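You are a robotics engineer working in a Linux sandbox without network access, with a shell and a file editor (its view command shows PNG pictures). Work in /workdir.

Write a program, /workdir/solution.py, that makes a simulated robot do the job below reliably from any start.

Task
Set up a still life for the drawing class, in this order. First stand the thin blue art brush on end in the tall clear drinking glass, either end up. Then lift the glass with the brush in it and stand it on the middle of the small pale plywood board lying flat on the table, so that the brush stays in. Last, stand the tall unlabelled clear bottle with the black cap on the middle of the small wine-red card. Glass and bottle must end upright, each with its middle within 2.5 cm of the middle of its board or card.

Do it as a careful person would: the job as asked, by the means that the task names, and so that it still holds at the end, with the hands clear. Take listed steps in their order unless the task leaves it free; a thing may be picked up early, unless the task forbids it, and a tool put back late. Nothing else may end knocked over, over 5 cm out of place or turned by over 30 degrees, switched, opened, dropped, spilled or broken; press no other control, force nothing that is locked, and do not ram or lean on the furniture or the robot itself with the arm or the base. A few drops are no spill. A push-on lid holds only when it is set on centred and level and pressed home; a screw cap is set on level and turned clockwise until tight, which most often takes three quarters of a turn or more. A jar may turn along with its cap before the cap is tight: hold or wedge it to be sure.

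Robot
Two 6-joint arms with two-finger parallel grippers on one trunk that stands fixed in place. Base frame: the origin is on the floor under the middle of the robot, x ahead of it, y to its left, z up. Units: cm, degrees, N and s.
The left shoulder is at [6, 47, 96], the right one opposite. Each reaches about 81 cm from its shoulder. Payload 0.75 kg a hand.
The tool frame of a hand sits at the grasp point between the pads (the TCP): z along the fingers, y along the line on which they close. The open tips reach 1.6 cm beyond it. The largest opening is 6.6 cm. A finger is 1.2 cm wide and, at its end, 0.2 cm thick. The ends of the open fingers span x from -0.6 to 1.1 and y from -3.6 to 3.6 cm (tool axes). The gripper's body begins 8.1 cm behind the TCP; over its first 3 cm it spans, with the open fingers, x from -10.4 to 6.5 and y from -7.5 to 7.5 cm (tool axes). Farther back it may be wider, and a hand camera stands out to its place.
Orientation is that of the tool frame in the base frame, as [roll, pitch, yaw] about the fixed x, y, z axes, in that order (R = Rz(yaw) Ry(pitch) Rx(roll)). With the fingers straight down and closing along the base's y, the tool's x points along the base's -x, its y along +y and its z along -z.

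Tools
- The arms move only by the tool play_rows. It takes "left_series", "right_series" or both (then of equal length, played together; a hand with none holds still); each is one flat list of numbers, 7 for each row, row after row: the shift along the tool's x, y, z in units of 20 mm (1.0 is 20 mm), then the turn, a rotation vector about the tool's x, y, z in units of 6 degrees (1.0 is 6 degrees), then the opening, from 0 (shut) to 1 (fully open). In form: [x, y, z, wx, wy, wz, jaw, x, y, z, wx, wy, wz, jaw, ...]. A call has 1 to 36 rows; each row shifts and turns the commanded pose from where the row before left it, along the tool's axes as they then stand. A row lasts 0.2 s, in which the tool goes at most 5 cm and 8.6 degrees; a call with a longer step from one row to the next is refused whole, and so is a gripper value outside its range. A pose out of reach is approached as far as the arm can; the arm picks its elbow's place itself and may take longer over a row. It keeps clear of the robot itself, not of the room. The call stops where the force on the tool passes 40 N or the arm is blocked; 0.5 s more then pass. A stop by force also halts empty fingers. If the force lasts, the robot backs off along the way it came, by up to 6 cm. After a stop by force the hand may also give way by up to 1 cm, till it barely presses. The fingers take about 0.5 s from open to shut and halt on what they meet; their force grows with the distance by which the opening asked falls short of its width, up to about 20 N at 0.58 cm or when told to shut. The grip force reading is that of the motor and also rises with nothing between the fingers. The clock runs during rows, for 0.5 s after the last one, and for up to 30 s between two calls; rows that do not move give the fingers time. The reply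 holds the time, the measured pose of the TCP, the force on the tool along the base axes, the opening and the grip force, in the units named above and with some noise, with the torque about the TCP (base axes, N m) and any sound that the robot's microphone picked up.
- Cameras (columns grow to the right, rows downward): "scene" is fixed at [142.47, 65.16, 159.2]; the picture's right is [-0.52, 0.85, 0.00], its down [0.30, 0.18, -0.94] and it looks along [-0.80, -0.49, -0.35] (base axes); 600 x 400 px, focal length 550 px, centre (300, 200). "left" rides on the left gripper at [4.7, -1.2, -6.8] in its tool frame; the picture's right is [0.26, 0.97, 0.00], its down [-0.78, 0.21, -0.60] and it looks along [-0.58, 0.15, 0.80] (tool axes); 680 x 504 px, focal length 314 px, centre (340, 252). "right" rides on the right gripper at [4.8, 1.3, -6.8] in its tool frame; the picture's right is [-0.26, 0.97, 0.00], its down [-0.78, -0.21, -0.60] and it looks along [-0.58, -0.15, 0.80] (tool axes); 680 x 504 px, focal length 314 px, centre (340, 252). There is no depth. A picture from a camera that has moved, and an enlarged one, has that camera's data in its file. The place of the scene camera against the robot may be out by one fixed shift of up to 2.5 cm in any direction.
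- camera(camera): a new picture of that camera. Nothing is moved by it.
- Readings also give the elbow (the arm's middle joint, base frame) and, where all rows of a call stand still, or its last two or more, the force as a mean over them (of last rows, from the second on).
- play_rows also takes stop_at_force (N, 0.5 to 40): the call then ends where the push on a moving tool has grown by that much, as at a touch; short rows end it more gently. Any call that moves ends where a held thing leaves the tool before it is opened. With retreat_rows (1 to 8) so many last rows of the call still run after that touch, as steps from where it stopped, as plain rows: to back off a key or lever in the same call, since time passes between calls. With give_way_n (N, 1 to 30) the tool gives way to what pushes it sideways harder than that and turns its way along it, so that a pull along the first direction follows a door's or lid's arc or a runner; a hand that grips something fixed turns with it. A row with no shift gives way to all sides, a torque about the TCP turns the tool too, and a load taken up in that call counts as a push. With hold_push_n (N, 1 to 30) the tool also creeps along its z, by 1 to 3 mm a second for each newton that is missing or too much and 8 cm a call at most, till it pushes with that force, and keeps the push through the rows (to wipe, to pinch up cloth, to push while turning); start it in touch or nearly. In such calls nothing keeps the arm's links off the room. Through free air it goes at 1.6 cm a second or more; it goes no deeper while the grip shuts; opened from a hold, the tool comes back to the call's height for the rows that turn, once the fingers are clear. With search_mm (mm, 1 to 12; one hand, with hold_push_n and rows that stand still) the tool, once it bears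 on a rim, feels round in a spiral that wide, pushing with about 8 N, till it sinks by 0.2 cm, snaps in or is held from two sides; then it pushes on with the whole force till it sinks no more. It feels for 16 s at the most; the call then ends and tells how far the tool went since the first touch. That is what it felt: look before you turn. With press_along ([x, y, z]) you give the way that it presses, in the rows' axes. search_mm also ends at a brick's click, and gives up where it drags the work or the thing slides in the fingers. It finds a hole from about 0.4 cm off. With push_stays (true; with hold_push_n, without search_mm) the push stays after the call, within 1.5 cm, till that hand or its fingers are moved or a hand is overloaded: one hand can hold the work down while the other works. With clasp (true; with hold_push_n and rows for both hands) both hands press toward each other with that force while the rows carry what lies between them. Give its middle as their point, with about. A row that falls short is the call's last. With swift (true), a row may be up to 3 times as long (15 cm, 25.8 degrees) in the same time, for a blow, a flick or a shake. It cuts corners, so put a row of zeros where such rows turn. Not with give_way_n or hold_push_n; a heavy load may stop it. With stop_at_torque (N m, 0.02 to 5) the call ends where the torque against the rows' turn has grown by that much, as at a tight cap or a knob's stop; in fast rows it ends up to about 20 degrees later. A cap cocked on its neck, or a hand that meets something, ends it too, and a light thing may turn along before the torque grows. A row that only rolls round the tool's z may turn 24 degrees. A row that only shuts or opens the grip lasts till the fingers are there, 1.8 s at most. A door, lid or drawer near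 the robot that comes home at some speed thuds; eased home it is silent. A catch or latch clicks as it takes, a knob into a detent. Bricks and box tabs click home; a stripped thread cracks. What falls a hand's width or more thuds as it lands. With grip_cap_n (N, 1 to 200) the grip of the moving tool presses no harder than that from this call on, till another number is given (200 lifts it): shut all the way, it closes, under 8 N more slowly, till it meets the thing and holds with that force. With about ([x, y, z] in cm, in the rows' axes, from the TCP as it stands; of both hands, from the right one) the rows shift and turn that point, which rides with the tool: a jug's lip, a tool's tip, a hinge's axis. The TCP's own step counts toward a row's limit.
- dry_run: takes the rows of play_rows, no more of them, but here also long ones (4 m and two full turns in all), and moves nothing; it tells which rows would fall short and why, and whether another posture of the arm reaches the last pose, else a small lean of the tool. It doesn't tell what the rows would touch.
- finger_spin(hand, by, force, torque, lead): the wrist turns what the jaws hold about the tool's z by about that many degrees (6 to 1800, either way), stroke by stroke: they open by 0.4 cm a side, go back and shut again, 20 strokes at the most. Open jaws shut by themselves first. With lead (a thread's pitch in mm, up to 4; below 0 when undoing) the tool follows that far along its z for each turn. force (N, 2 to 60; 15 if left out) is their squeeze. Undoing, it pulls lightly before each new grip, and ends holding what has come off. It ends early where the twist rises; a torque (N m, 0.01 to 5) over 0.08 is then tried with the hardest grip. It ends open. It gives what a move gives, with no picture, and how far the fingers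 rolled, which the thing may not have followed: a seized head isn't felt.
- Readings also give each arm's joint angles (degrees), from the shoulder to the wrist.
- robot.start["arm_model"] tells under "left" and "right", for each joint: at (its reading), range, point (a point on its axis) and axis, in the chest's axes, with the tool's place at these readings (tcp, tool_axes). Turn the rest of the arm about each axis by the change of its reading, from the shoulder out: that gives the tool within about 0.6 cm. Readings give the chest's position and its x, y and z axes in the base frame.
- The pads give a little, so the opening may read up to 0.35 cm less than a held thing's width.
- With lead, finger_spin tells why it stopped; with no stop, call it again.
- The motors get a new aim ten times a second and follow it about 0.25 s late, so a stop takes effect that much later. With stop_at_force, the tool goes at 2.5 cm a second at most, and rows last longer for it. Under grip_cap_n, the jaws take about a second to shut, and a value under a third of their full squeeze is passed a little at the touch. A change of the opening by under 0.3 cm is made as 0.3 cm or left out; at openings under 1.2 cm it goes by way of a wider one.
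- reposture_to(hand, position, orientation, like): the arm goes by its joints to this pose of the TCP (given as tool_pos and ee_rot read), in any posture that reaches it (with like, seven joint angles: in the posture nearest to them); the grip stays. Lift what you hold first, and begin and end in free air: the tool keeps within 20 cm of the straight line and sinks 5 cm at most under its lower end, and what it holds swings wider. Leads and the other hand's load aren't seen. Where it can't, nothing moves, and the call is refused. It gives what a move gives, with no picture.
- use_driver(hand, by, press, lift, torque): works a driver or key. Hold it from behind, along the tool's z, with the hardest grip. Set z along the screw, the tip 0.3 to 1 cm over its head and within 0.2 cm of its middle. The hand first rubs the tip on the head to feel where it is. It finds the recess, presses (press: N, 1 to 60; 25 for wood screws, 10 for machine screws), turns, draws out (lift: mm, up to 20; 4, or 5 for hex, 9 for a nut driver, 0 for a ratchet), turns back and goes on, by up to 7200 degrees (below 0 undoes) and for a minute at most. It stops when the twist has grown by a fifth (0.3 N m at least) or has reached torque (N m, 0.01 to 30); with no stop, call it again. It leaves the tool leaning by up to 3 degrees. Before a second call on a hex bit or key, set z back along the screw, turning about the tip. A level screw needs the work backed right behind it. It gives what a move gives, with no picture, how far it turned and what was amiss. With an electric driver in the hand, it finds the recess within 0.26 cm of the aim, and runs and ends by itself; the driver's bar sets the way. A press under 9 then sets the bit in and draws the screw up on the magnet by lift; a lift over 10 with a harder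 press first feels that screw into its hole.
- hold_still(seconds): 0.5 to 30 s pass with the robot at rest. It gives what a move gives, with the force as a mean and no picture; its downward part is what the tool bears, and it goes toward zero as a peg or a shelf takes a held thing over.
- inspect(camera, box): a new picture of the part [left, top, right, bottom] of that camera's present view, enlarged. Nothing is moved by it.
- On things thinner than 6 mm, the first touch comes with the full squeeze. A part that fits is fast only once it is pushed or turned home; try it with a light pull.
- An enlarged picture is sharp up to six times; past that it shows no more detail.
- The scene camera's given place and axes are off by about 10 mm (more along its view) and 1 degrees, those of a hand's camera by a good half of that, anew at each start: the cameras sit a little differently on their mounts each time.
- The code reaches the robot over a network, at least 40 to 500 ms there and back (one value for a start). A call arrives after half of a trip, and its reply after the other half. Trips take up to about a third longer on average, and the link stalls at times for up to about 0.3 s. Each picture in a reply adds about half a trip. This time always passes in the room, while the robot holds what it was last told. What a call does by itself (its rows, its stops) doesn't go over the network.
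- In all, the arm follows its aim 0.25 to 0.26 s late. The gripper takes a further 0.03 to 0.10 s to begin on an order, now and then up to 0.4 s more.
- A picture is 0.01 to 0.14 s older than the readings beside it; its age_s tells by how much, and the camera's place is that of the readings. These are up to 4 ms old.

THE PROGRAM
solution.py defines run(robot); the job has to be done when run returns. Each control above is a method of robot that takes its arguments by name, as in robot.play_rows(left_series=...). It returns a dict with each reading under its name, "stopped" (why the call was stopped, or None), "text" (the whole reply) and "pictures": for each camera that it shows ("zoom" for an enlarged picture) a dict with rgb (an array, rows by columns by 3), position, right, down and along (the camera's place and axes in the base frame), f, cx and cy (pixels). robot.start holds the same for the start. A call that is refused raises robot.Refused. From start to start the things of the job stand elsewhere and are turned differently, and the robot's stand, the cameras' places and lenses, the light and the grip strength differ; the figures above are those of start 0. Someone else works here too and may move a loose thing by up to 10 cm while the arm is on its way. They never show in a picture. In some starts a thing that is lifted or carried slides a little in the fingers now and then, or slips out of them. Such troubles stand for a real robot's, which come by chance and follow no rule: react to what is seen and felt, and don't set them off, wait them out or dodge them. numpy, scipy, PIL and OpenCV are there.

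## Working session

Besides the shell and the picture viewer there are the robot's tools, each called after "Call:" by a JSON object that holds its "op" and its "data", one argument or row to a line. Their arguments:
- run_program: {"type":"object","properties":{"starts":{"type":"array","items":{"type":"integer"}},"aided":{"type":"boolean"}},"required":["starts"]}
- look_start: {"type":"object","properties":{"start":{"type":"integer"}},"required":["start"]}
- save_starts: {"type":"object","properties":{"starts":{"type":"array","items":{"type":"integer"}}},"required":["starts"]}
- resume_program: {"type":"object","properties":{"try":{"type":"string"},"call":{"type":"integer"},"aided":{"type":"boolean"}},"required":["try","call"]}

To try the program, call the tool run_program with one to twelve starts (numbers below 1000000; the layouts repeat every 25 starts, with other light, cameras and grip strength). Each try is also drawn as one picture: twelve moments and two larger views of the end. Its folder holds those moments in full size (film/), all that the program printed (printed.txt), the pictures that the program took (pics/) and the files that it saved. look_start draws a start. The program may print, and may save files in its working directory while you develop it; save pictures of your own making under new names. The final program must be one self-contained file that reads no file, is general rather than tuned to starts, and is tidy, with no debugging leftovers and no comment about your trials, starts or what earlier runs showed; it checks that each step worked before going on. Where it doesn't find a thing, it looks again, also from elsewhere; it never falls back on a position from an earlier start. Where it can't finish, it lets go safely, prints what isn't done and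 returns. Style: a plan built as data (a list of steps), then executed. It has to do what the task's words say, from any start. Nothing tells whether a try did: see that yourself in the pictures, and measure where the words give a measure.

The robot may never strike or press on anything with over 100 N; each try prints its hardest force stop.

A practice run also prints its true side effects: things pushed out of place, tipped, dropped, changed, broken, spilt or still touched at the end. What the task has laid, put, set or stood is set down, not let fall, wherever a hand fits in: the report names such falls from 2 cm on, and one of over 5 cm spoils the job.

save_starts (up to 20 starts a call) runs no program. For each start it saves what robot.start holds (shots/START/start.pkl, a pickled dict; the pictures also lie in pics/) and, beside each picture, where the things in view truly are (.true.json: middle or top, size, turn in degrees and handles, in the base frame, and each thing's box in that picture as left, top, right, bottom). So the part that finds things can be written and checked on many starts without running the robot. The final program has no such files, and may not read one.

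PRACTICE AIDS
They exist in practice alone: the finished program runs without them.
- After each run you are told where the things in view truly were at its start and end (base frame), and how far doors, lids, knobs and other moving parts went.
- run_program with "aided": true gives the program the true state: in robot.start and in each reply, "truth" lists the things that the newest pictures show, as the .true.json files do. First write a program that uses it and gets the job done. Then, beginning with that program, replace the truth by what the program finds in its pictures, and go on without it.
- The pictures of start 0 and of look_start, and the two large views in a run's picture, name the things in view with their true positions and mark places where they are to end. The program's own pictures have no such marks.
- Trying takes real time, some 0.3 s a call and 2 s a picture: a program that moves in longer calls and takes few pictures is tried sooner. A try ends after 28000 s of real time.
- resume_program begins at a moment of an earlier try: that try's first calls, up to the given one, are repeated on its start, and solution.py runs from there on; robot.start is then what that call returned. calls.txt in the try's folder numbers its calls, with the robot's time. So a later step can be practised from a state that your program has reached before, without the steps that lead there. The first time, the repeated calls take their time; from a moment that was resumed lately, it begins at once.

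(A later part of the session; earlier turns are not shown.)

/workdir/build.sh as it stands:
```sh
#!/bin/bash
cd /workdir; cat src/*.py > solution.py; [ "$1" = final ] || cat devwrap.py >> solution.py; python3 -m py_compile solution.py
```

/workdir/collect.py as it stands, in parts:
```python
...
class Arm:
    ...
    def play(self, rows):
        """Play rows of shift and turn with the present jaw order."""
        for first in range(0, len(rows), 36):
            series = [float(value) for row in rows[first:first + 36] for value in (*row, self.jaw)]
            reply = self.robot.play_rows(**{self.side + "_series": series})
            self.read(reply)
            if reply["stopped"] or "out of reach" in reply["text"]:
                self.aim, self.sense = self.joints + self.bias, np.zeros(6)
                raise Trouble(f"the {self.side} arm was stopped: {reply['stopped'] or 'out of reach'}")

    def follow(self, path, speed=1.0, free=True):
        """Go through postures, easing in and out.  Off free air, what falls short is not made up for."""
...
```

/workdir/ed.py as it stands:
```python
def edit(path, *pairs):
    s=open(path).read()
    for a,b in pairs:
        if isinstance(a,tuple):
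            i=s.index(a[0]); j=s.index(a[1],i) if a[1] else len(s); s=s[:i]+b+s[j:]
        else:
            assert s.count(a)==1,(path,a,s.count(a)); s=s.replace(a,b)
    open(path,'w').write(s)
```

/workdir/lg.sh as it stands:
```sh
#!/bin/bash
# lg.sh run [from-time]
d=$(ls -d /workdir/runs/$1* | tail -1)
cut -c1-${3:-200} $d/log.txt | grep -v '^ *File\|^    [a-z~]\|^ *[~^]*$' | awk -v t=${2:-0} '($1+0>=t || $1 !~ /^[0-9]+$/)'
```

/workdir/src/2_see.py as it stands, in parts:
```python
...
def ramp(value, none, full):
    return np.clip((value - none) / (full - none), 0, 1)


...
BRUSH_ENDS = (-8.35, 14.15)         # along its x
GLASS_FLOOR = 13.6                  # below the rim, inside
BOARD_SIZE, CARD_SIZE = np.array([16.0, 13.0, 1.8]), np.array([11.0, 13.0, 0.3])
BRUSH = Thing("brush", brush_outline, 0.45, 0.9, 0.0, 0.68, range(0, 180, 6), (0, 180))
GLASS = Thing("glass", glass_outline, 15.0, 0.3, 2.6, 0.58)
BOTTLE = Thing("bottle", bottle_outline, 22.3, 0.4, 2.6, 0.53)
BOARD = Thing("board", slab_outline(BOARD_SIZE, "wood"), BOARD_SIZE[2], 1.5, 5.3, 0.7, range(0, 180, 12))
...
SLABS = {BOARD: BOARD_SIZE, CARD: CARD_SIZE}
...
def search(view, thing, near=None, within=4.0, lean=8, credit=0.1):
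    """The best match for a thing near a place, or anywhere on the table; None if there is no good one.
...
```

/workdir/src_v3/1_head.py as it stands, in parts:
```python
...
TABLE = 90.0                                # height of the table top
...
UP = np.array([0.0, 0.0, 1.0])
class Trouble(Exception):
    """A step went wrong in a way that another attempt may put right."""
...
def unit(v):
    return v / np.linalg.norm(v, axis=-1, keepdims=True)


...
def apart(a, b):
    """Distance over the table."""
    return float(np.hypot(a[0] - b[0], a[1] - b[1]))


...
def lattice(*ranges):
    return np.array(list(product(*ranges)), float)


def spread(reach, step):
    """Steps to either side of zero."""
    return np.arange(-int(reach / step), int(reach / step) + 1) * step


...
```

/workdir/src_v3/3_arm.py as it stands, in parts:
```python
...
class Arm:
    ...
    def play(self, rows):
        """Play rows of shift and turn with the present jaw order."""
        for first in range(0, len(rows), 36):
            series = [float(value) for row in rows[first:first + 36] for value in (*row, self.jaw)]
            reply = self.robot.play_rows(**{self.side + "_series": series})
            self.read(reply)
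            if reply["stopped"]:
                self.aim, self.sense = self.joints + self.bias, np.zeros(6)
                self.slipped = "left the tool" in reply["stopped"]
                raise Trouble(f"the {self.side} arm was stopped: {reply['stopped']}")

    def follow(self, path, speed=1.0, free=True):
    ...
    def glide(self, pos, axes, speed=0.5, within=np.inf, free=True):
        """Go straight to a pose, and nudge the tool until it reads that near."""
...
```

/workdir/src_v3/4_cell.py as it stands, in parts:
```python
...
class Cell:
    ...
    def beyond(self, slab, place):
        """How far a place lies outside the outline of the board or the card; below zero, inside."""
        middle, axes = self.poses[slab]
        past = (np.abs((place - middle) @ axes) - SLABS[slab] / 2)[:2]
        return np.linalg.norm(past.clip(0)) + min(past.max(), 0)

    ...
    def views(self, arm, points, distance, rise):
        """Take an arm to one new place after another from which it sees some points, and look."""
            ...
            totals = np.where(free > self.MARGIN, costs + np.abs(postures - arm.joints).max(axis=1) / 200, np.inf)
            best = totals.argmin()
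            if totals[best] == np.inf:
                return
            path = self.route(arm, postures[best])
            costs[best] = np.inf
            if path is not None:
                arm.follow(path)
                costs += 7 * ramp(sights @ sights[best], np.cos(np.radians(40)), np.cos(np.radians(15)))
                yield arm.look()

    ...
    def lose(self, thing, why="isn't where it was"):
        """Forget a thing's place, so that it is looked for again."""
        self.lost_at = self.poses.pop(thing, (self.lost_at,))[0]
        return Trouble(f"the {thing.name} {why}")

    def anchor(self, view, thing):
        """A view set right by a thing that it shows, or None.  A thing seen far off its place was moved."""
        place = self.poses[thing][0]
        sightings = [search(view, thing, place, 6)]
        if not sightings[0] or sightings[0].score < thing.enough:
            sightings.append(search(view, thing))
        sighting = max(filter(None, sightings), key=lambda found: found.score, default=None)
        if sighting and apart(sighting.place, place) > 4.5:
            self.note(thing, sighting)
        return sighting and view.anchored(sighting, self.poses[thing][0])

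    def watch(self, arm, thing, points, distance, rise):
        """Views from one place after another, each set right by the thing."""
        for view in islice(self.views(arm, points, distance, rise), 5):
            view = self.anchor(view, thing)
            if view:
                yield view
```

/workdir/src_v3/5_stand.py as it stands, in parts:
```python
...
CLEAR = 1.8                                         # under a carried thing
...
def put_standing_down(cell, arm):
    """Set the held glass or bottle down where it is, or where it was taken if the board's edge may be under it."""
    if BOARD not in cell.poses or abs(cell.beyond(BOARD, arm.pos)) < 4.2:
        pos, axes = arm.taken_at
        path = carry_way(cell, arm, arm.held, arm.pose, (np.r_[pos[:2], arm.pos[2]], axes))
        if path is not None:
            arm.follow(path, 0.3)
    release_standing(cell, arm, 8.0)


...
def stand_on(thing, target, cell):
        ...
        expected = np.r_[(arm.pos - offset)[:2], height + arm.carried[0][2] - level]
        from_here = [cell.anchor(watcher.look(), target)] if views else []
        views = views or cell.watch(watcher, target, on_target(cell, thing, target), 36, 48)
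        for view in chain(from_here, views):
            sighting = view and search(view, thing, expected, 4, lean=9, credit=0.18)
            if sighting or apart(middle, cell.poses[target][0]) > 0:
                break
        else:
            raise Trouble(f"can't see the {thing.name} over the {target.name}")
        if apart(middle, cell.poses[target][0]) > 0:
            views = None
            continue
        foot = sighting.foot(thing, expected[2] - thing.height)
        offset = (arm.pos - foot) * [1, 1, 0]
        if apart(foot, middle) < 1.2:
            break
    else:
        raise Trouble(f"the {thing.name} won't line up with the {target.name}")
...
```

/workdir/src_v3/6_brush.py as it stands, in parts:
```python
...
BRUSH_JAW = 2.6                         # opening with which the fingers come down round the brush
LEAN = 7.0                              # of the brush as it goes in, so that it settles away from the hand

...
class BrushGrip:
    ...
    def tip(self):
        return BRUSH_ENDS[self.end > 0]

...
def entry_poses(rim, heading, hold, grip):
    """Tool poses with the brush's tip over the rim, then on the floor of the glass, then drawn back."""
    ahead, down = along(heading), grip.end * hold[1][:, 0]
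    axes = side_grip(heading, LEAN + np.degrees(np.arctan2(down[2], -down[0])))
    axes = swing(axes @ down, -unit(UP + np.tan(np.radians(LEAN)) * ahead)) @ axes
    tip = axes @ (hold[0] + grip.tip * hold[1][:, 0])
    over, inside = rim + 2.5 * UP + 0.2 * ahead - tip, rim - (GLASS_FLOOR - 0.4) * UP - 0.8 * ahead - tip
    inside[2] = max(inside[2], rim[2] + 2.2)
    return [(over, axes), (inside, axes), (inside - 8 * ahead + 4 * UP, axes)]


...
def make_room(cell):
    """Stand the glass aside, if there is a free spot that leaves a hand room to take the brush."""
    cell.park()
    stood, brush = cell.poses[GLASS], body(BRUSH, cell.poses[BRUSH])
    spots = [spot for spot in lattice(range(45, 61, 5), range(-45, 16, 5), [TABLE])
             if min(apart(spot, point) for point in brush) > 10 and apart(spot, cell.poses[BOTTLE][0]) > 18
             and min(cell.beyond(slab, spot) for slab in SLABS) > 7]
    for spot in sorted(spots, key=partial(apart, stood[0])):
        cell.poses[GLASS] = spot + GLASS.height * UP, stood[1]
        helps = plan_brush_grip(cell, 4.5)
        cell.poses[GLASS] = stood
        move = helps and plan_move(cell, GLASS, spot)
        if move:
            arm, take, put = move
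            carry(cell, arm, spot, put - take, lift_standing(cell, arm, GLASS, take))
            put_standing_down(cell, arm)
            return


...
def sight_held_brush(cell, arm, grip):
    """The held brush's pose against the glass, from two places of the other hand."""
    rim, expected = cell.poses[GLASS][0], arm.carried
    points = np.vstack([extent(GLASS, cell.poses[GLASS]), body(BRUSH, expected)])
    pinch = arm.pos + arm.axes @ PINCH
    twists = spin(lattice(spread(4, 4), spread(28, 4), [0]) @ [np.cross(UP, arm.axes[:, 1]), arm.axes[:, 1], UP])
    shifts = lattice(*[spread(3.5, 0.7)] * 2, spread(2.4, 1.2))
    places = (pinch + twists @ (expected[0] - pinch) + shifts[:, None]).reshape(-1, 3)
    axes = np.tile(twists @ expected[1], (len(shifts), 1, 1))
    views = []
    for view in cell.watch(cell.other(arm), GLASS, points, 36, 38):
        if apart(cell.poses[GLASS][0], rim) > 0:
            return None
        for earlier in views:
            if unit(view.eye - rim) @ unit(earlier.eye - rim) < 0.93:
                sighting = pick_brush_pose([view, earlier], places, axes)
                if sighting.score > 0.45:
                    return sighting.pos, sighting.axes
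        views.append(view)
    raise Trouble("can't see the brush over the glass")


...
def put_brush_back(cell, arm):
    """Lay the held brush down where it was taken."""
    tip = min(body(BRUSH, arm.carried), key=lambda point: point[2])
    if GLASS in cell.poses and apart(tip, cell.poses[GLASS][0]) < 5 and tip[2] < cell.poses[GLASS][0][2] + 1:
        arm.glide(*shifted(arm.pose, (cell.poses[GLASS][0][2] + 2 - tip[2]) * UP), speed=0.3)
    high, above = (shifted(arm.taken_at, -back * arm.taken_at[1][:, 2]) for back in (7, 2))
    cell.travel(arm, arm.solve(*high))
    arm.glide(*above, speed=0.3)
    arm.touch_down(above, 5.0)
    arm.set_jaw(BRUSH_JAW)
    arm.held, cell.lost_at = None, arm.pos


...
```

```bash
cd /workdir && grep -c "STOP call [0-9]* None" runs/01[6-9]*/log.txt runs/02*/log.txt | grep -v ":0"; grep -h "STOP call 201 None" runs/023_start55/log.txt | cut -c280-600
cat > ed1.py <<'E'
from ed import edit
edit('src/3_arm.py',
('''            if reply["stopped"]:
                self.aim, self.sense = self.joints + self.bias, np.zeros(6)
                self.slipped = "left the tool" in reply["stopped"]
                raise Trouble(f"the {self.side} arm was stopped: {reply['stopped']}")
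''','''            if reply["stopped"] or "out of reach" in reply["text"]:
                self.aim, self.sense = self.joints + self.bias, np.zeros(6)
                self.slipped = "left the tool" in (reply["stopped"] or "")
                raise Trouble(f"the {self.side} arm fell short: {reply['stopped'] or 'out of reach'}")
'''))
edit('src/4_cell.py',
('''                costs += 7 * ramp(sights @ sights[best], np.cos(np.radians(40)), np.cos(np.radians(15)))
''','''                angles = np.degrees(np.arccos(np.minimum(sights @ sights[best], 1)))
                costs += 7 * ramp(angles, 40, 20) + 9 * ramp(angles, 16, 6)
'''),
('''            sightings.append(search(view, thing))
''','''            sightings += [search(view, thing), thing is GLASS and search(view, thing, place, 2.5, credit=GLARE)]
'''),
('''        for view in islice(self.views(arm, points, distance, rise), 5):
''','''        for view in islice(self.views(arm, points, distance, rise), 6):
'''))
edit('src/2_see.py',
('''GLASS_FLOOR = 13.6                  # below the rim, inside
''','''GLASS_FLOOR = 13.6                  # below the rim, inside
GLARE = 0.22                        # what the glass's score loses in front of a lamp's reflection
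'''))
edit('src/6_brush.py',
('''LEAN = 7.0 ''','''HOVER = 5.0                             # of the brush's tip over the rim: more than the arm's reading can be off
LEAN = 7.0 '''),
('rim + 2.5 * UP + 0.2 * ahead - tip, rim - (GLASS','rim + HOVER * UP + 0.6 * ahead - tip, rim - (GLASS'),
('''    spots = [spot for spot in lattice(range(45, 61, 5), range(-45, 16, 5), [TABLE])
''','''    spots = [spot for spot in stood[0] + lattice(range(1, 14, 4), spread(28, 4), [-GLASS.height])
'''),
('''             if min(apart(spot, point) for point in brush) > 10 and apart(spot, cell.poses[BOTTLE][0]) > 18
             and min(cell.beyond(slab, spot) for slab in SLABS) > 7]
''','''             if min(apart(spot, point) for point in brush) > 10 and apart(spot, cell.poses[BOTTLE][0]) > 18
             and min(cell.beyond(slab, spot) for slab in SLABS) > 7 and apart(spot, stood[0]) > 6]
'''),
('''unit(earlier.eye - rim) < 0.93:''','''unit(earlier.eye - rim) < min(0.91 + 0.025 * len(views), 0.975):'''),
('''(cell.poses[GLASS][0][2] + 2 - tip[2]) * UP)''','''(cell.poses[GLASS][0][2] + HOVER - tip[2]) * UP)'''),
('''tip[2] < cell.poses[GLASS][0][2] + 1:''','''tip[2] < cell.poses[GLASS][0][2] + HOVER - 1:'''))
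edit('src/5_stand.py',
('''    """Set the held glass or bottle down where it is, or where it was taken if the board's edge may be under it."""
    if BOARD not in cell.poses or abs(cell.beyond(BOARD, arm.pos)) < 4.2:
''','''    """Set the held glass or bottle down where it is, or where it was taken unless the ground there is surely even."""
    if not set(SLABS) <= set(cell.poses) or abs(cell.beyond(BOARD, arm.pos)) < 4.2:
'''),
('''            raise Trouble(f"can't see the {thing.name} over the {target.name}")
''','''            raise cell.lose(target, f"doesn't show with the {thing.name} over it")
'''))
E
python ed1.py && OMP_NUM_THREADS=1 timeout 560 python p6.py | cut -c1-200
```

```text
runs/023_start55/log.txt:57
10.1] left_elbow: [16.5, 25.01, 114.5] left hand out of reach, approached as far as the arm can: row 3 (row 3: the arm would meet the robot's body; 
(1, 'moved', 'room', '[ 60.16 -20.04] -157 glass [ 45.2 -22.3]', [array([ 46.2, -14.3,  90. ])], BrushGrip(end=-1, length=17.8, tilt=15, roll=16), True, 1)
(2, 'moved', 'room', '[ 57.31 -28.97] -137 glass [ 44.97 -32.37]', [array([ 45.97, -24.37,  90.  ])], BrushGrip(end=-1, length=17.8, tilt=25, roll=8), True, 1)
(6, 'moved', 'room', '[ 59.26 -16.52] -134 glass [ 46.07 -23.62]', [array([ 55.07, -35.62,  90.  ])], BrushGrip(end=-1, length=16.0, tilt=5, roll=-8), True, 1)
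(6, 'moved', 'room', '[ 56.69 -20.88] -132 glass [ 45.8  -25.36]', [array([ 50.8 , -41.36,  90.  ])], BrushGrip(end=-1, length=16.0, tilt=5, roll=0), True, 1)
(6, 'moved', 'room', '[ 62.18 -14.34] -136 glass [ 46.52 -25.13]', [array([ 47.52, -33.13,  90.  ])], BrushGrip(end=-1, length=16.0, tilt=5, roll=-8), True, 1)
(8, 'moved', 'room', '[ 69.81 -27.72] 67 glass [ 55.93 -27.  ]', [array([ 56.93, -43.  ,  90.  ])], BrushGrip(end=1, length=16.6, tilt=5, roll=-24), True, 0)
(8, 'moved', 'room', '[ 66.86 -28.06] 64 glass [ 55.07 -27.75]', [array([ 56.07, -43.75,  90.  ])], BrushGrip(end=1, length=16.6, tilt=5, roll=-16), True, 1)
(13, 'moved', 'room', '[ 66.45 -20.64] -151 glass [59.88 -8.58]', [array([ 68.88, -32.58,  90.  ])], BrushGrip(end=-1, length=17.8, tilt=5, roll=-16), True, 2)
(13, 'moved', 'room', '[ 62.35 -19.81] -151 glass [60.23 -6.99]', [array([ 65.23, -30.99,  90.  ])], BrushGrip(end=-1, length=17.8, tilt=5, roll=-8), True, 3)
(14, 'moved', 'room', '[ 64.83 -27.1 ] 21 glass [ 60.95 -25.3 ]', [array([ 61.95, -41.3 ,  90.  ])], BrushGrip(end=1, length=16.6, tilt=15, roll=-16), True, 1)
(14, 'moved', 'room', '[ 63.78 -29.69] 15 glass [ 60.65 -24.32]', [array([ 65.65, -40.32,  90.  ])], BrushGrip(end=1, length=16.6, tilt=15, roll=-16), True, 1)
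(15, 'moved', 'room', '[ 54.85 -15.45] 56 glass [56.93 -4.04]', [array([ 65.93, -20.04,  90.  ])], BrushGrip(end=1, length=20.0, tilt=-5, roll=-16), True, 1)
(18, 'base', 'room', '[60.74 -9.71] -83 glass [ 50.03 -13.55]', [array([ 51.03, -29.55,  90.  ])], BrushGrip(end=-1, length=16.0, tilt=5, roll=-16), True, 1)
(18, 'base', 'room', '[ 60.89 -10.73] -83 glass [ 51.6  -12.29]', [array([ 52.6 , -28.29,  90.  ])], BrushGrip(end=1, length=20.0, tilt=-15, roll=24), True, 0)
Counter({('moved', 'ok'): 313, ('base', 'ok'): 73, ('moved', 'room'): 12, ('base', 'room'): 2})
```

```bash
cd /workdir && cat > ed1.py <<'E'
from ed import edit
edit('src/6_brush.py',('rim + HOVER * UP + 0.6 * ahead - tip','rim + HOVER * UP + 0.3 * ahead - tip'))
edit('src/5_stand.py',
('''    if not set(SLABS) <= set(cell.poses) or abs(cell.beyond(BOARD, arm.pos)) < 4.2:
        pos, axes = arm.taken_at
''','''    pos, axes = arm.taken_at
    sunk = arm.pos[2] < pos[2] - 2.5
    if sunk:
        arm.glide(np.r_[arm.pos[:2], pos[2] + 2 * CLEAR], arm.axes, speed=0.2)
    if sunk or not set(SLABS) <= set(cell.poses) or abs(cell.beyond(BOARD, arm.pos)) < 4.2:
'''))
E
python ed1.py && ./build.sh && python -c "import solution"
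```

```text
(no output)
```

Call:
{"op": "run_program", "data": {
  "starts": [55,57,58,60,61,62,63,64,65,66,67,68],
  "aided": true
}}

```text
start 55: the program ran to its end; ended at 1264 s after 541 calls; force stops 0; side effects: none; picture: runs/024_start55/film.png
truly, at the start (base frame, cm): art brush middle [66.3, -26.2, 90.5], turned 129.0 degrees; tall glass middle [52.7, -10.8, 97.5], turned 90.0 degrees; rough plywood blank middle [59.3, 2.6, 90.9], turned 10.0 degrees; drawing ink bottle middle [69.3, 20.7, 101.4], turned -164.0 degrees; book cover board middle [53.9, 21.0, 90.1], turned 104.0 degrees
truly, at the end (base frame, cm): art brush middle [59.4, 4.0, 103.9], turned 106.0 degrees; tall glass middle [59.5, 2.7, 99.3], turned 73.0 degrees; rough plywood blank middle [59.3, 2.6, 90.9], turned 10.0 degrees; drawing ink bottle middle [54.2, 21.1, 101.7], turned -166.0 degrees; book cover board middle [53.9, 21.0, 90.1], turned 104.0 degrees; lid middle [54.2, 21.1, 112.6], turned -166.0 degrees
truly, parts that move: lino brayer roller turns from 0 (shut) to 360 (open) degrees: -4 at the start, -4 to -4 on the way, -4 at the end; wide brayer roller turns from 0 (shut) to 360 (open) degrees: -1.5 at the start, -1.5 to -1.5 on the way, -1.5 at the end; soap spray bottle trigger turns from 0 (shut) to 20 (open) degrees: -0 at the start, -0 to -0 on the way, -0 at the end
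Trouble: the brush isn't where it was.
Trouble: the right arm fell short: stopped in row 1 (right hand): the held thing left the tool; the commanded pose is now the measured one.
Trouble: the glass has slid in the fingers.
Trouble: the glass has slid in the fingers.
Trouble: can't find the brush.
Trouble: can't find the brush.
Done.
OFF glass 0.2 bottle 0.3

start 57: the program ran to its end; ended at 307 s after 148 calls; force stops 0; side effects: none; picture: runs/024_start57/film.png
truly, at the start (base frame, cm): art brush middle [60.5, -37.8, 90.5], turned -7.0 degrees; tall glass middle [48.7, -19.4, 97.5], turned -25.0 degrees; rough plywood blank middle [51.0, -4.9, 90.9], turned -180.0 degrees; drawing ink bottle middle [69.4, 12.2, 101.4], turned 23.0 degrees; book cover board middle [46.8, 20.9, 90.1], turned -84.0 degrees
truly, at the end (base frame, cm): art brush middle [52.2, -3.2, 104.0], turned -106.0 degrees; tall glass middle [51.6, -4.7, 99.3], turned -24.0 degrees; rough plywood blank middle [51.0, -4.9, 90.9], turned -180.0 degrees; drawing ink bottle middle [47.1, 21.5, 101.7], turned 26.0 degrees; book cover board middle [46.8, 20.9, 90.1], turned -84.0 degrees; lid middle [47.1, 21.5, 112.6], turned 26.0 degrees
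truly, parts that move: lino brayer roller turns from 0 (shut) to 360 (open) degrees: -4 at the start, -4 to -4 on the way, -4 at the end; soap spray bottle trigger turns from 0 (shut) to 20 (open) degrees: -0 at the start, -0 to -0 on the way, -0 at the end; wide brayer roller turns from 0 (shut) to 360 (open) degrees: -1.5 at the start, -1.5 to -1.5 on the way, -1.5 at the end
Done.
OFF glass 0.6 bottle 0.7

start 58: the program ran to its end; ended at 361 s after 144 calls; force stops 0; side effects: none; picture: runs/024_start58/film.png
truly, at the start (base frame, cm): art brush middle [64.8, -34.1, 90.5], turned 73.0 degrees; tall glass middle [54.9, -26.7, 97.5], turned -83.0 degrees; rough plywood blank middle [63.0, -8.5, 90.9], turned 85.0 degrees; drawing ink bottle middle [65.0, 28.7, 101.4], turned 42.0 degrees; book cover board middle [49.7, 17.5, 90.1], turned -168.0 degrees; lid middle [65.0, 28.7, 112.3], turned 42.0 degrees
truly, at the end (base frame, cm): art brush middle [62.8, -6.9, 104.0], turned -69.0 degrees; tall glass middle [63.5, -8.4, 99.3], turned -80.0 degrees; rough plywood blank middle [63.0, -8.5, 90.9], turned 85.0 degrees; drawing ink bottle middle [50.1, 17.4, 101.7], turned 33.0 degrees; book cover board middle [49.7, 17.5, 90.1], turned -168.0 degrees; lid middle [50.1, 17.4, 112.6], turned 33.0 degrees
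truly, parts that move: lino brayer roller turns from 0 (shut) to 360 (open) degrees: -4 at the start, -4 to -4 on the way, -4 at the end; wide brayer roller turns from 0 (shut) to 360 (open) degrees: -1.5 at the start, -1.5 to -1.5 on the way, -1.5 at the end; soap spray bottle trigger turns from 0 (shut) to 20 (open) degrees: -0 at the start, -0 to -0 on the way, -0 at the end
Done.
OFF glass 0.5 bottle 0.4

start 60: the program ran to its end; ended at 523 s after 233 calls; force stops 0; side effects: none; picture: runs/024_start60/film.png
truly, at the start (base frame, cm): art brush middle [50.1, -19.0, 90.5], turned 32.0 degrees; tall glass middle [42.6, -5.2, 97.5], turned -11.0 degrees; rough plywood blank middle [46.3, 12.0, 90.9], turned 11.0 degrees; drawing ink bottle middle [60.7, 32.8, 101.4], turned -63.0 degrees; book cover board middle [47.2, 32.3, 90.1], turned -16.0 degrees; lid middle [60.7, 32.8, 112.3], turned -63.0 degrees
truly, at the end (base frame, cm): art brush middle [45.2, 13.1, 103.9], turned -24.0 degrees; tall glass middle [46.6, 12.4, 99.3], turned -13.0 degrees; rough plywood blank middle [46.3, 12.0, 90.9], turned 11.0 degrees; drawing ink bottle middle [46.1, 33.2, 101.7], turned -66.0 degrees; book cover board middle [47.2, 32.3, 90.1], turned -16.0 degrees; lid middle [46.1, 33.2, 112.6], turned -66.0 degrees
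truly, parts that move: lino brayer roller turns from 0 (shut) to 360 (open) degrees: -4 at the start, -4 to -4 on the way, -4 at the end; soap spray bottle trigger turns from 0 (shut) to 20 (open) degrees: -0 at the start, -0 to -0 on the way, -0 at the end
Trouble: the glass has slid in the fingers.
Trouble: the left arm fell short: stopped in row 5 (left hand): the held thing left the tool; the commanded pose is now the measured one.
Done.
OFF glass 0.5 bottle 1.4

start 61: the program ran to its end; ended at 362 s after 159 calls; force stops 0; side effects: none; picture: runs/024_start61/film.png
truly, at the start (base frame, cm): art brush middle [58.3, -31.4, 90.5], turned -20.0 degrees; tall glass middle [49.9, -11.7, 97.5], turned 81.0 degrees; rough plywood blank middle [51.1, 7.0, 90.9], turned 141.0 degrees; drawing ink bottle middle [71.8, 30.6, 101.4], turned -32.0 degrees; book cover board middle [44.6, 24.9, 90.1], turned -2.0 degrees
truly, at the end (base frame, cm): art brush middle [53.1, 6.0, 104.2], turned 176.0 degrees; tall glass middle [51.3, 6.1, 99.3], turned 52.0 degrees; rough plywood blank middle [51.1, 7.0, 90.9], turned 141.0 degrees; drawing ink bottle middle [44.6, 24.1, 101.7], turned -37.0 degrees; book cover board middle [44.6, 24.9, 90.1], turned -2.0 degrees; lid middle [44.6, 24.1, 112.6], turned -37.0 degrees
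truly, parts that move: lino brayer roller turns from 0 (shut) to 360 (open) degrees: -4 at the start, -4 to -4 on the way, -4 at the end; wide brayer roller turns from 0 (shut) to 360 (open) degrees: -1.5 at the start, -1.5 to -1.5 on the way, -1.5 at the end; soap spray bottle trigger turns from 0 (shut) to 20 (open) degrees: -0 at the start, -0 to -0 on the way, -0 at the end
Done.
OFF glass 0.9 bottle 0.8

start 62: the program ran to its end; ended at 549 s after 207 calls; force stops 0; side effects: none; picture: runs/024_start62/film.png
truly, at the start (base frame, cm): art brush middle [61.6, -37.4, 90.5], turned 89.0 degrees; tall glass middle [51.8, -29.8, 97.5], turned 46.0 degrees; rough plywood blank middle [57.7, -10.7, 90.9], turned 162.0 degrees; drawing ink bottle middle [59.6, 8.3, 101.4], turned -27.0 degrees; book cover board middle [49.7, 22.7, 90.1], turned -60.0 degrees
truly, at the end (base frame, cm): art brush middle [59.0, -9.4, 104.2], turned -116.0 degrees; tall glass middle [58.1, -11.1, 99.3], turned 62.0 degrees; rough plywood blank middle [57.7, -10.7, 90.9], turned 162.0 degrees; drawing ink bottle middle [49.6, 22.3, 101.7], turned -25.0 degrees; book cover board middle [49.7, 22.7, 90.1], turned -60.0 degrees; lid middle [49.6, 22.3, 112.6], turned -25.0 degrees
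truly, parts that move: lino brayer roller turns from 0 (shut) to 360 (open) degrees: -4 at the start, -4 to -4 on the way, -4 at the end; wide brayer roller turns from 0 (shut) to 360 (open) degrees: -1.5 at the start, -1.5 to -1.5 on the way, -1.5 at the end; soap spray bottle trigger turns from 0 (shut) to 20 (open) degrees: -0 at the start, -0 to -0 on the way, -0 at the end
Trouble: the board doesn't show with the glass over it.
Done.
OFF glass 0.6 bottle 0.4

start 63: the program ran to its end; ended at 907 s after 394 calls; force stops 0; side effects: none; picture: runs/024_start63/film.png
truly, at the start (base frame, cm): art brush middle [58.8, -25.9, 90.5], turned -142.0 degrees; tall glass middle [59.0, -7.5, 97.5], turned 174.0 degrees; rough plywood blank middle [50.3, 7.7, 90.9], turned 98.0 degrees; drawing ink bottle middle [60.6, 33.6, 101.4], turned 157.0 degrees; book cover board middle [47.1, 28.6, 90.1], turned -163.0 degrees; lid middle [60.6, 33.6, 112.3], turned 156.0 degrees
truly, at the end (base frame, cm): art brush middle [50.9, 9.1, 103.8], turned 51.0 degrees; tall glass middle [50.0, 8.1, 99.3], turned 151.0 degrees; rough plywood blank middle [50.3, 7.7, 90.9], turned 98.0 degrees; drawing ink bottle middle [47.4, 28.6, 101.7], turned 151.0 degrees; book cover board middle [47.1, 28.6, 90.1], turned -163.0 degrees; lid middle [47.4, 28.6, 112.6], turned 151.0 degrees
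truly, parts that move: lino brayer roller turns from 0 (shut) to 360 (open) degrees: -4 at the start, -4 to -4 on the way, -4 at the end; wide brayer roller turns from 0 (shut) to 360 (open) degrees: -1.5 at the start, -1.5 to -1.5 on the way, -1.5 at the end; soap spray bottle trigger turns from 0 (shut) to 20 (open) degrees: -0 at the start, -0 to -0 on the way, -0 at the end
Trouble: the brush isn't where it was.
Trouble: the brush can't be brought to the glass.
Trouble: the brush can't be brought to the glass.
Trouble: the brush lies where no hand can take it.
Done.
OFF glass 0.5 bottle 0.3

start 64: the program ran to its end; ended at 352 s after 158 calls; force stops 0; side effects: none; picture: runs/024_start64/film.png
truly, at the start (base frame, cm): art brush middle [62.1, -34.4, 90.5], turned 21.0 degrees; tall glass middle [60.3, -24.4, 97.5], turned 91.0 degrees; rough plywood blank middle [51.8, -10.1, 90.9], turned 89.0 degrees; drawing ink bottle middle [71.5, 16.1, 101.4], turned 60.0 degrees; book cover board middle [53.6, 21.3, 90.1], turned -41.0 degrees
truly, at the end (base frame, cm): art brush middle [52.3, -8.0, 104.3], turned -95.0 degrees; tall glass middle [51.8, -10.0, 99.3], turned 102.0 degrees; rough plywood blank middle [51.8, -10.1, 90.9], turned 89.0 degrees; drawing ink bottle middle [54.2, 21.7, 101.7], turned 64.0 degrees; book cover board middle [53.6, 21.3, 90.1], turned -41.0 degrees; lid middle [54.2, 21.7, 112.6], turned 64.0 degrees
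truly, parts that move: lino brayer roller turns from 0 (shut) to 360 (open) degrees: -4 at the start, -4 to -4 on the way, -4 at the end; soap spray bottle trigger turns from 0 (shut) to 20 (open) degrees: -0 at the start, -0 to -0 on the way, -0 at the end; wide brayer roller turns from 0 (shut) to 360 (open) degrees: -1.5 at the start, -1.5 to -1.5 on the way, -1.5 at the end
Done.
OFF glass 0.1 bottle 0.7

start 65: the program ran to its end; ended at 318 s after 135 calls; force stops 0; side effects: none; picture: runs/024_start65/film.png
truly, at the start (base frame, cm): art brush middle [56.9, -21.4, 90.5], turned 59.0 degrees; tall glass middle [55.6, -5.3, 97.5], turned -77.0 degrees; rough plywood blank middle [59.0, 8.8, 90.9], turned -96.0 degrees; drawing ink bottle middle [69.5, 37.2, 101.4], turned -51.0 degrees; book cover board middle [50.8, 27.4, 90.1], turned 163.0 degrees; lid middle [69.5, 37.2, 112.3], turned -51.0 degrees
truly, at the end (base frame, cm): art brush middle [56.4, 9.9, 104.2], turned -33.0 degrees; tall glass middle [58.2, 9.3, 99.3], turned -76.0 degrees; rough plywood blank middle [59.0, 8.8, 90.9], turned -96.0 degrees; drawing ink bottle middle [51.3, 27.2, 101.7], turned -62.0 degrees; book cover board middle [50.8, 27.4, 90.1], turned 163.0 degrees; lid middle [51.3, 27.2, 112.6], turned -62.0 degrees
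truly, parts that move: lino brayer roller turns from 0 (shut) to 360 (open) degrees: -4 at the start, -4 to -4 on the way, -4 at the end; wide brayer roller turns from 0 (shut) to 360 (open) degrees: -1.5 at the start, -1.5 to -1.5 on the way, -1.5 at the end; soap spray bottle trigger turns from 0 (shut) to 20 (open) degrees: -0 at the start, -0 to -0 on the way, -0 at the end
Done.
OFF glass 0.9 bottle 0.5

start 66: the program ran to its end; ended at 412 s after 177 calls; force stops 0; side effects: none; picture: runs/024_start66/film.png
truly, at the start (base frame, cm): art brush middle [56.6, -42.1, 90.5], turned 97.0 degrees; tall glass middle [46.3, -26.8, 97.5], turned -129.0 degrees; rough plywood blank middle [54.6, -6.0, 90.9], turned -114.0 degrees; drawing ink bottle middle [51.5, 24.4, 101.4], turned 140.0 degrees; book cover board middle [47.0, 10.7, 90.1], turned -90.0 degrees; lid middle [51.5, 24.4, 112.3], turned 140.0 degrees
truly, at the end (base frame, cm): art brush middle [53.5, -6.2, 103.8], turned 132.0 degrees; tall glass middle [54.6, -6.9, 99.3], turned -97.0 degrees; rough plywood blank middle [54.6, -6.0, 90.9], turned -114.0 degrees; drawing ink bottle middle [47.4, 10.4, 101.7], turned 131.0 degrees; book cover board middle [47.0, 10.7, 90.1], turned -90.0 degrees; lid middle [47.4, 10.4, 112.6], turned 131.0 degrees
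truly, parts that move: lino brayer roller turns from 0 (shut) to 360 (open) degrees: -4 at the start, -4 to -4 on the way, -4 at the end; wide brayer roller turns from 0 (shut) to 360 (open) degrees: -1.5 at the start, -1.5 to -1.5 on the way, -1.5 at the end
Trouble: the brush isn't where it was.
Done.
OFF glass 0.9 bottle 0.5

start 67: the program ran to its end; ended at 352 s after 156 calls; force stops 0; side effects: none; picture: runs/024_start67/film.png
truly, at the start (base frame, cm): art brush middle [55.9, -23.1, 90.5], turned -82.0 degrees; tall glass middle [43.3, -22.7, 97.5], turned 109.0 degrees; rough plywood blank middle [54.9, 6.1, 90.9], turned 22.0 degrees; drawing ink bottle middle [61.2, 27.7, 101.4], turned 159.0 degrees; book cover board middle [45.7, 28.2, 90.1], turned -105.0 degrees; lid middle [61.2, 27.7, 112.3], turned 159.0 degrees
truly, at the end (base frame, cm): art brush middle [55.4, 8.4, 103.9], turned 68.0 degrees; tall glass middle [54.6, 7.4, 99.3], turned 101.0 degrees; rough plywood blank middle [54.9, 6.1, 90.9], turned 22.0 degrees; drawing ink bottle middle [45.7, 27.6, 101.7], turned 153.0 degrees; book cover board middle [45.7, 28.2, 90.1], turned -105.0 degrees; lid middle [45.7, 27.6, 112.6], turned 153.0 degrees
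truly, parts that move: lino brayer roller turns from 0 (shut) to 360 (open) degrees: -4 at the start, -4 to -4 on the way, -4 at the end; wide brayer roller turns from 0 (shut) to 360 (open) degrees: -1.5 at the start, -1.5 to -1.5 on the way, -1.5 at the end; soap spray bottle trigger turns from 0 (shut) to 20 (open) degrees: -0 at the start, -0 to -0 on the way, -0 at the end
Done.
OFF glass 1.3 bottle 0.6

start 68: the program ran to its end; ended at 554 s after 276 calls; force stops 0; side effects: none; picture: runs/024_start68/film.png
truly, at the start (base frame, cm): art brush middle [59.8, -13.9, 90.5], turned -83.0 degrees; tall glass middle [50.7, -12.7, 97.5], turned 30.0 degrees; rough plywood blank middle [57.2, 6.1, 90.9], turned -2.0 degrees; drawing ink bottle middle [58.1, 41.7, 101.4], turned -13.0 degrees; book cover board middle [45.9, 35.4, 90.1], turned 144.0 degrees; lid middle [58.1, 41.7, 112.3], turned -13.0 degrees
truly, at the end (base frame, cm): art brush middle [57.9, 7.2, 103.9], turned 42.0 degrees; tall glass middle [57.5, 5.9, 99.3], turned 6.0 degrees; rough plywood blank middle [57.2, 6.1, 90.9], turned -2.0 degrees; drawing ink bottle middle [46.3, 35.5, 101.7], turned -16.0 degrees; book cover board middle [45.9, 35.4, 90.1], turned 144.0 degrees; lid middle [46.3, 35.5, 112.6], turned -16.0 degrees
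truly, parts that move: lino brayer roller turns from 0 (shut) to 360 (open) degrees: -4 at the start, -4 to -4 on the way, -4 at the end; wide brayer roller turns from 0 (shut) to 360 (open) degrees: -1.5 at the start, -1.5 to -1.5 on the way, -1.5 at the end
Trouble: the fingers missed the brush.
Trouble: the right arm fell short: stopped in row 14 (right hand): the held thing left the tool; the commanded pose is now the measured one.
Trouble: the glass has slid in the fingers.
Done.
OFF glass 0.4 bottle 0.4
```

```bash
cd /workdir && ./lg.sh 024_start55 0 175 | grep -v "touch\| [rl] to\|brush wide\|jaw" | awk '$1>270' | cut -c1-165 | head -70
```

```text
  272   v35 glass near 0.75 [ 52.22 -11.2  104.13] lean [0.3 2.6] place [ 52.2 -11.  104.6]  true [ 52.7 -10.8  97.5]
  276   v36 glass near 0.64 [ 52.19 -10.93 104.11] lean [0.5 3.1] place [ 52.2 -10.8 104.5]  true [ 52.7 -10.8  97.5]
  282   v37 glass near 0.68 [ 51.83 -11.19 105.38] lean [0.2 1.5] place [ 51.8 -11.1 105.5]  true [ 52.3 -10.8  98.5]
  282 TROUBLE the glass has slid in the fingers
  298   v38 glass near 0.72 [ 51.91 -11.06 104.11] lean [0.5 2.6] place [ 52.  -10.8 104.6]  true [ 52.5 -10.6  97.5]
  309 CHECK stand the brush in the glass
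  311   v39 glass near 0.69 [ 52.75 -11.71 104.87] lean [-0.4  1.3] place [ 52.6 -11.3 105.3]  true [ 52.5 -10.6  97.5]
  317   v40 glass near 0.69 [ 52.62  -9.8  105.98] lean [-1.6  0.2] place [ 52.1  -9.7 105.4]  true [ 52.5 -10.6  97.5]
  317   v[40, 39] brush 0.65 ends [[53.6, -12.6, 91.1], [49.2, -7.1, 112.5]] true [ 51.9  -9.5 102.1]
  317   -> True
  317 CHECK stand the glass on the board
  317   -> False
  317 DO stand the glass on the board
  317 move glass [59.03  1.69 91.8 ] ('right', 66, 64)
  324   v41 glass near 0.72 [ 52.36 -11.61 104.25] lean [0.4 2. ] place [ 52.4 -11.2 104.9]  true [ 52.5 -10.6  97.5]
  328   v42 glass near 0.74 [ 52.22 -11.14 104.09] lean [0.4 2. ] place [ 52.3 -10.9 104.6]  true [ 52.5 -10.6  97.5]
  330   v43 glass near 0.75 [ 52.01 -11.02 104.17] lean [0.3 2.4] place [ 52.  -10.8 104.6]  true [ 52.5 -10.6  97.5]
  335   v44 glass near 0.66 [ 51.94 -10.77 104.19] lean [0.3 2.7] place [ 52.  -10.7 104.5]  true [ 52.5 -10.6  97.5]
  340   v45 glass near 0.75 [ 52.22 -10.48 104.46] lean [-0.2  2.1] place [ 52.2 -10.3 104.7]  true [ 52.7 -10.   97.5]
  340 TROUBLE the glass has slid in the fingers
  352   v46 glass near 0.32 [ 53.46  -9.62 106.07] lean [5.  5.3] place [ 53.7  -9.3 107.6] NO true [ 52.9 -10.   97.5]
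  363 CHECK stand the brush in the glass
  364   v47 glass near 0.70 [ 53.21 -11.12 104.88] lean [-0.3  1.1] place [ 53.1 -10.7 105.2]  true [ 52.9 -10.   97.5]
  371   v48 glass near 0.68 [ 52.95  -9.18 106.04] lean [-1.8 -0.8] place [ 52.4  -9.4 105.3]  true [ 52.9 -10.   97.5]
  371   v[48, 47] brush 0.63 ends [[53.4, -12.6, 91.2], [49.4, -6.8, 112.5]] true [ 52.4  -8.7 102.1]
  371   -> True
  371 CHECK stand the glass on the board
  371   -> False
  371 DO stand the glass on the board
  371 move glass [59.03  1.69 91.8 ] ('right', 66, 64)
  378   v49 glass near 0.72 [ 52.81 -10.97 104.23] lean [0.3 1.7] place [ 52.9 -10.6 104.8]  true [ 52.9 -10.   97.5]
  382   v50 glass near 0.75 [ 52.64 -10.44 104.06] lean [0.5 2.2] place [ 52.7 -10.2 104.6]  true [ 52.9 -10.   97.5]
  384   v51 glass near 0.76 [ 52.41 -10.34 104.13] lean [0.  2.4] place [ 52.4 -10.2 104.5]  true [ 52.9 -10.   97.5]
  389   v52 glass near 0.72 [ 52.4  -10.08 104.2 ] lean [0.1 2.6] place [ 52.4 -10.  104.5]  true [53.  -9.9 97.5]
  394   v53 glass near 0.73 [ 52.52 -10.16 107.55] lean [-0.   2.6] place [ 52.5 -10.  107.8]  true [ 53.  -10.  100.8]
  399   v54 glass near 0.78 [ 59.15   2.37 108.22] lean [0.3 2.2] place [ 59.2   2.5 108.5]  true [ 59.3   2.5 101. ]
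  405   v55 board near 0.92 [60.64  3.09 92.01] lean [-1.1 -0.3] place [60.   2.9 92. ]  true [59.3  2.6 90.9]
  405   v55 glass near 0.73 [ 58.42   2.06 108.7 ] lean [-1.3 -0. ] place [ 58.1   2.1 108.6]  true [ 59.3   2.5 101. ]
  408   v56 glass near 0.71 [ 59.67   1.98 108.08] lean [-0.2  1.8] place [ 59.7   2.1 108.3]  true [ 59.9   2.  100.9]
  421   v57 glass near 0.23 [ 56.79  -1.82 106.04] lean [2.6 3.2] place [ 56.8  -1.8 106.4] NO true [60.   1.9 99.3]
  424 CHECK stand the brush in the glass
  426   v58 glass near 0.79 [ 60.26   2.74 107.15] lean [-3.3 -0.8] place [ 59.4   2.5 107.3]  true [60.   1.9 99.3]
  433   v59 glass near 0.61 [ 59.66   0.92 106.77] lean [ 0.8 -0.1] place [ 59.9   0.9 107.1]  true [60.   1.9 99.3]
  433   v[59, 58] brush 0.40 ends [[61.1, 0.3, 92.7], [57.1, 5.6, 114.2]] true [ 59.2   2.9 103.9]
  441   v60 glass near 0.58 [ 59.29   2.6  106.96] lean [-0.1 -1.5] place [ 59.2   2.  106.9]  true [60.   1.9 99.3]
  441   v[60, 58] brush 0.47 ends [[61.4, 0.2, 92.7], [57.1, 5.3, 114.1]] true [ 59.2   2.9 103.9]
  441   -> True
  441 CHECK stand the glass on the board
  444   v61 board near 0.74 [59.34  3.44 91.78] lean [-0.6 -2. ] place [59.   2.4 91.8]  true [59.3  2.6 90.9]
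  444   v61 glass near 0.70 [ 59.19   0.83 107.05] lean [ 0.1 -0.9] place [ 59.2   0.6 107.2]  true [60.   1.9 99.3]
  444   -> True
  444 DO stand the bottle on the card
  452 move bottle [54.36 20.57 90.3 ] ('left', -51, -57)
  465   v62 bottle near 0.77 [ 69.69  20.9  112.42] lean [-3.  -1.2] place [ 69.1  20.7 112.1]  true [ 69.3  20.7 101.4]
  468   v63 bottle near 0.67 [ 69.27  21.03 112.57] lean [-3.1 -1. ] place [ 68.9  20.9 112.3]  true [ 69.3  20.7 101.4]
  471   v64 bottle near 0.66 [ 69.26  20.7  112.3 ] lean [-3.1 -1.6] place [ 69.   20.6 112.3]  true [ 69.3  20.7 101.4]
  476   v65 bottle near 0.54 [ 69.07  20.65 112.33] lean [-3.4 -1.3] place [ 68.9  20.6 112.3]  true [ 69.3  20.7 101.4]
  481   v66 bottle near 0.50 [ 69.06  20.64 113.1 ] lean [-3.7 -1.3] place [ 68.8  20.5 113. ]  true [ 69.3  20.6 102.2]
  484   v67 bottle near 0.46 [ 69.13  20.67 114.46] lean [-3.6 -0.9] place [ 68.9  20.6 114.4]  true [ 69.3  20.5 103.5]
  488   v68 bottle near 0.51 [ 54.03  20.65 115.09] lean [-4.   0.1] place [ 53.7  20.7 114.9]  true [ 54.3  20.4 104.1]
  492   v69 bottle near 0.51 [ 53.94  20.63 114.44] lean [-4.2 -0.2] place [ 53.6  20.6 114.3]  true [ 54.3  20.5 103.5]
  499   v70 card near 0.85 [55.18 21.39 89.52] lean [-0.4  1.2] place [54.9 22.2 90. ]  true [53.9 21.  90.1]
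  499   v70 bottle near 0.49 [ 54.    19.76 114.84] lean [-2.   0.6] place [ 53.6  19.9 114.8]  true [ 54.3  20.5 103.5]
  501   v71 bottle near 0.52 [ 53.73  21.27 114.29] lean [-3.1 -0.5] place [ 53.5  21.2 114.2]  true [ 53.9  21.2 103.3]
  518   v72 bottle near 0.60 [ 54.02  21.09 112.63] lean [-3.3 -1.4] place [ 53.8  21.  112.6]  true [ 54.2  21.1 101.7]
  521 CHECK stand the brush in the glass
  523   v73 glass near 0.66 [ 60.22   3.13 107.36] lean [-2.9 -1.4] place [ 59.3   2.7 107.2]  true [60.   1.9 99.3]
  531   v74 glass near 0.47 [ 57.44   0.86 107.83] lean [-1.1 -0.4] place [ 57.1   0.8 107.1] NO true [60.   1.9 99.3]
  531   v74 glass wide 0.46 [ 58.43   0.54 107.57] lean [-3.   0.1] place [ 57.6   0.6 105.4] NO true [60.   1.9 99.3]
  531   v74 glass near 0.49 [ 56.53   1.02 108.33] lean [-2.1 -0.4] place [ 56.    0.9 107. ]  true [60.   1.9 99.3]
```

```bash
cd /workdir && ./lg.sh 024_start55 0 175 | grep -v "touch\| [rl] to\|brush wide\|jaw" | awk '$1>530' | grep "brush\|CHECK\|->\|TROUBLE" | cut -c1-150 | head -34; ./lg.sh 024_start55 0 175 | awk '$1>333 && $1<356' | cut -c1-150; OMP_NUM_THREADS=1 python sv.py 024_start55 58 59 60 73 74 75 -c 3 -a -z 1.3
```

```text
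  531   v[74, 73] brush 0.36 ends [[61.1, -1.2, 92.8], [56.6, 4.8, 114.0]] true [ 59.2   2.9 103.9]
  540   v[75, 73] brush 0.36 ends [[61.0, -0.9, 92.8], [56.6, 4.9, 114.1]] true [ 59.2   2.9 103.9]
  540   v[75, 74] brush 0.38 ends [[61.1, -0.8, 92.7], [56.5, 4.6, 114.1]] true [ 59.2   2.9 103.9]
  540   -> False
  540 DO stand the brush in the glass
  564   v80 brush near 0.12 [71.3  25.24 90.45] lean [0. 0.] place [71.3 25.2 90.4] NO true [ 59.2   2.9 103.9]
  577   v81 brush near 0.14 [72.61 10.48 90.45] lean [0. 0.] place [72.6 10.5 90.4] NO true [ 59.2   2.9 103.9]
  595   v83 brush near 0.13 [ 55.52 -29.81  90.45] lean [0. 0.] place [ 55.5 -29.8  90.4] NO true [ 59.2   2.9 103.9]
  600   v84 brush near 0.21 [ 55.79 -16.06  90.45] lean [0. 0.] place [ 55.8 -16.1  90.4] NO true [ 59.2   2.9 103.9]
  620   v88 brush near 0.15 [70.59 24.34 90.46] lean [0.2 0.1] place [70.7 24.4 90.4] NO true [ 59.2   2.9 103.9]
  633   v89 brush near 0.12 [74.66 33.8  90.45] lean [-0. -0.] place [74.7 33.8 90.5] NO true [ 59.2   2.9 103.9]
  654 TROUBLE can't find the brush
  654 CHECK stand the brush in the glass
  675   v[97, 96] brush 0.33 ends [[61.1, -1.2, 92.8], [56.7, 5.0, 114.0]] true [ 59.2   2.9 103.9]
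  678   v[98, 96] brush 0.45 ends [[61.0, -1.1, 92.9], [56.6, 4.9, 114.1]] true [ 59.2   2.9 103.9]
  678   -> True
  759 CHECK stand the brush in the glass
  775   v[113, 112] brush 0.38 ends [[60.4, 0.5, 92.7], [57.2, 7.0, 114.0]] true [ 59.2   4.  103.9]
  789   v[114, 112] brush 0.56 ends [[60.7, 0.7, 92.8], [57.2, 6.9, 114.1]] true [ 59.2   4.  103.9]
  789   -> True
  789 CHECK stand the glass on the board
  793   -> True
  877 CHECK stand the brush in the glass
  887   v[129, 128] brush 0.37 ends [[60.2, -0.2, 92.5], [57.2, 5.9, 113.9]] true [ 59.2   4.  103.9]
  895   v[130, 128] brush 0.37 ends [[60.1, -0.7, 93.3], [57.2, 6.9, 114.3]] true [ 59.2   4.  103.9]
  895   v[130, 129] brush 0.39 ends [[60.2, -0.8, 92.9], [57.1, 6.2, 114.1]] true [ 59.2   4.  103.9]
  895   -> False
  895 DO stand the brush in the glass
  905   v132 brush near 0.15 [77.65 29.68 90.46] lean [-0. -0.] place [77.6 29.7 90.5] NO true [ 59.2   4.  103.9]
  920   v133 brush near 0.13 [68.71 28.96 90.45] lean [0. 0.] place [68.7 29.  90.4] NO true [ 59.2   4.  103.9]
  949   v137 brush near 0.13 [66.7  16.29 90.45] lean [0. 0.] place [66.7 16.3 90.4] NO true [ 59.2   4.  103.9]
  964   v138 brush near 0.16 [77.41  8.7  90.39] lean [0.1 0.1] place [77.5  8.7 90.4] NO true [ 59.2   4.  103.9]
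 1014   v146 brush near 0.14 [71.35 23.12 90.5 ] lean [-0.1  0.1] place [71.3 23.2 90.5] NO true [ 59.2   4.  103.9]
 1022   v147 brush near 0.15 [55.44  9.6  90.45] lean [0. 0.] place [55.4  9.6 90.4] NO true [ 59.2   4.  103.9]
  335 right jaw 0 -> 6.12 [ 51.72 -11.36 100.75] brush[ 51.9  -9.5 102.1] glass[ 52.5 -10.6  97.5]
  335   v44 glass near 0.66 [ 51.94 -10.77 104.19] lean [0.3 2.7] place [ 52.  -10.7 104.5]  true [ 52.5 -10.6  97.5]
  338     r to [ 51.72 -11.37 104.35] off [-0.06  0.05 -1.32]  w6.12 f32.6 brush[ 51.7  -9.5 104.2] glass[ 52.2 -10.6  99.7]
  340     r to [ 51.72 -11.37 104.35] off [0.09 0.07 0.18]  w6.3 f0.8 brush[ 51.8  -8.9 103. ] glass[ 52.6 -10.1  97.5]
  340   v45 glass near 0.75 [ 52.22 -10.48 104.46] lean [-0.2  2.1] place [ 52.2 -10.3 104.7]  true [ 52.7 -10.   97.5]
  340 TROUBLE the glass has slid in the fingers
  342 right jaw 0 -> 6.2 [ 51.81 -11.31 104.78] brush[ 52.2  -8.7 102.2] glass[ 52.8 -10.   97.5]
  343     r to [ 51.81 -11.31 104.18] off [-0.15 -0.03  0.57] touch w6.2 f32.4 brush[ 52.1  -8.7 102.2] glass[ 52.7 -10.   97.5]
  344     r to [ 51.81 -11.31 103.88] off [-0.16 -0.03  0.86] touch w6.2 f32.2 brush[ 52.1  -8.7 102.2] glass[ 52.7 -10.   97.6]
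  346     r to [ 51.81 -11.31 103.58] off [-0.15 -0.06  1.15] touch w6.2 f31.6 brush[ 52.1  -8.7 102.2] glass[ 52.7 -10.   97.5]
  348 right jaw 6.6 -> 6.6 [ 51.67 -11.37 104.75] brush[ 52.8  -8.5 102.2] glass[52.9 -9.9 97.5]
  350     r to [ 51.66 -11.37 103.53] off [-0.22  0.02  0.84] touch  brush[ 52.4  -8.5 102.2] glass[52.8 -9.9 97.5]
  352     r to [ 49.81 -14.92 103.53] off [-0.08 -0.15  0.44]   brush[ 52.4  -8.7 102.1] glass[ 52.9 -10.   97.5]
  352   v46 glass near 0.32 [ 53.46  -9.62 106.07] lean [5.  5.3] place [ 53.7  -9.3 107.6] NO true [ 52.9 -10.   97.5]
  355     r to [ 47.74 -18.91 109.23] off [-0.15 -0.05  0.15]   glass[ 52.9 -10.   97.5]
```

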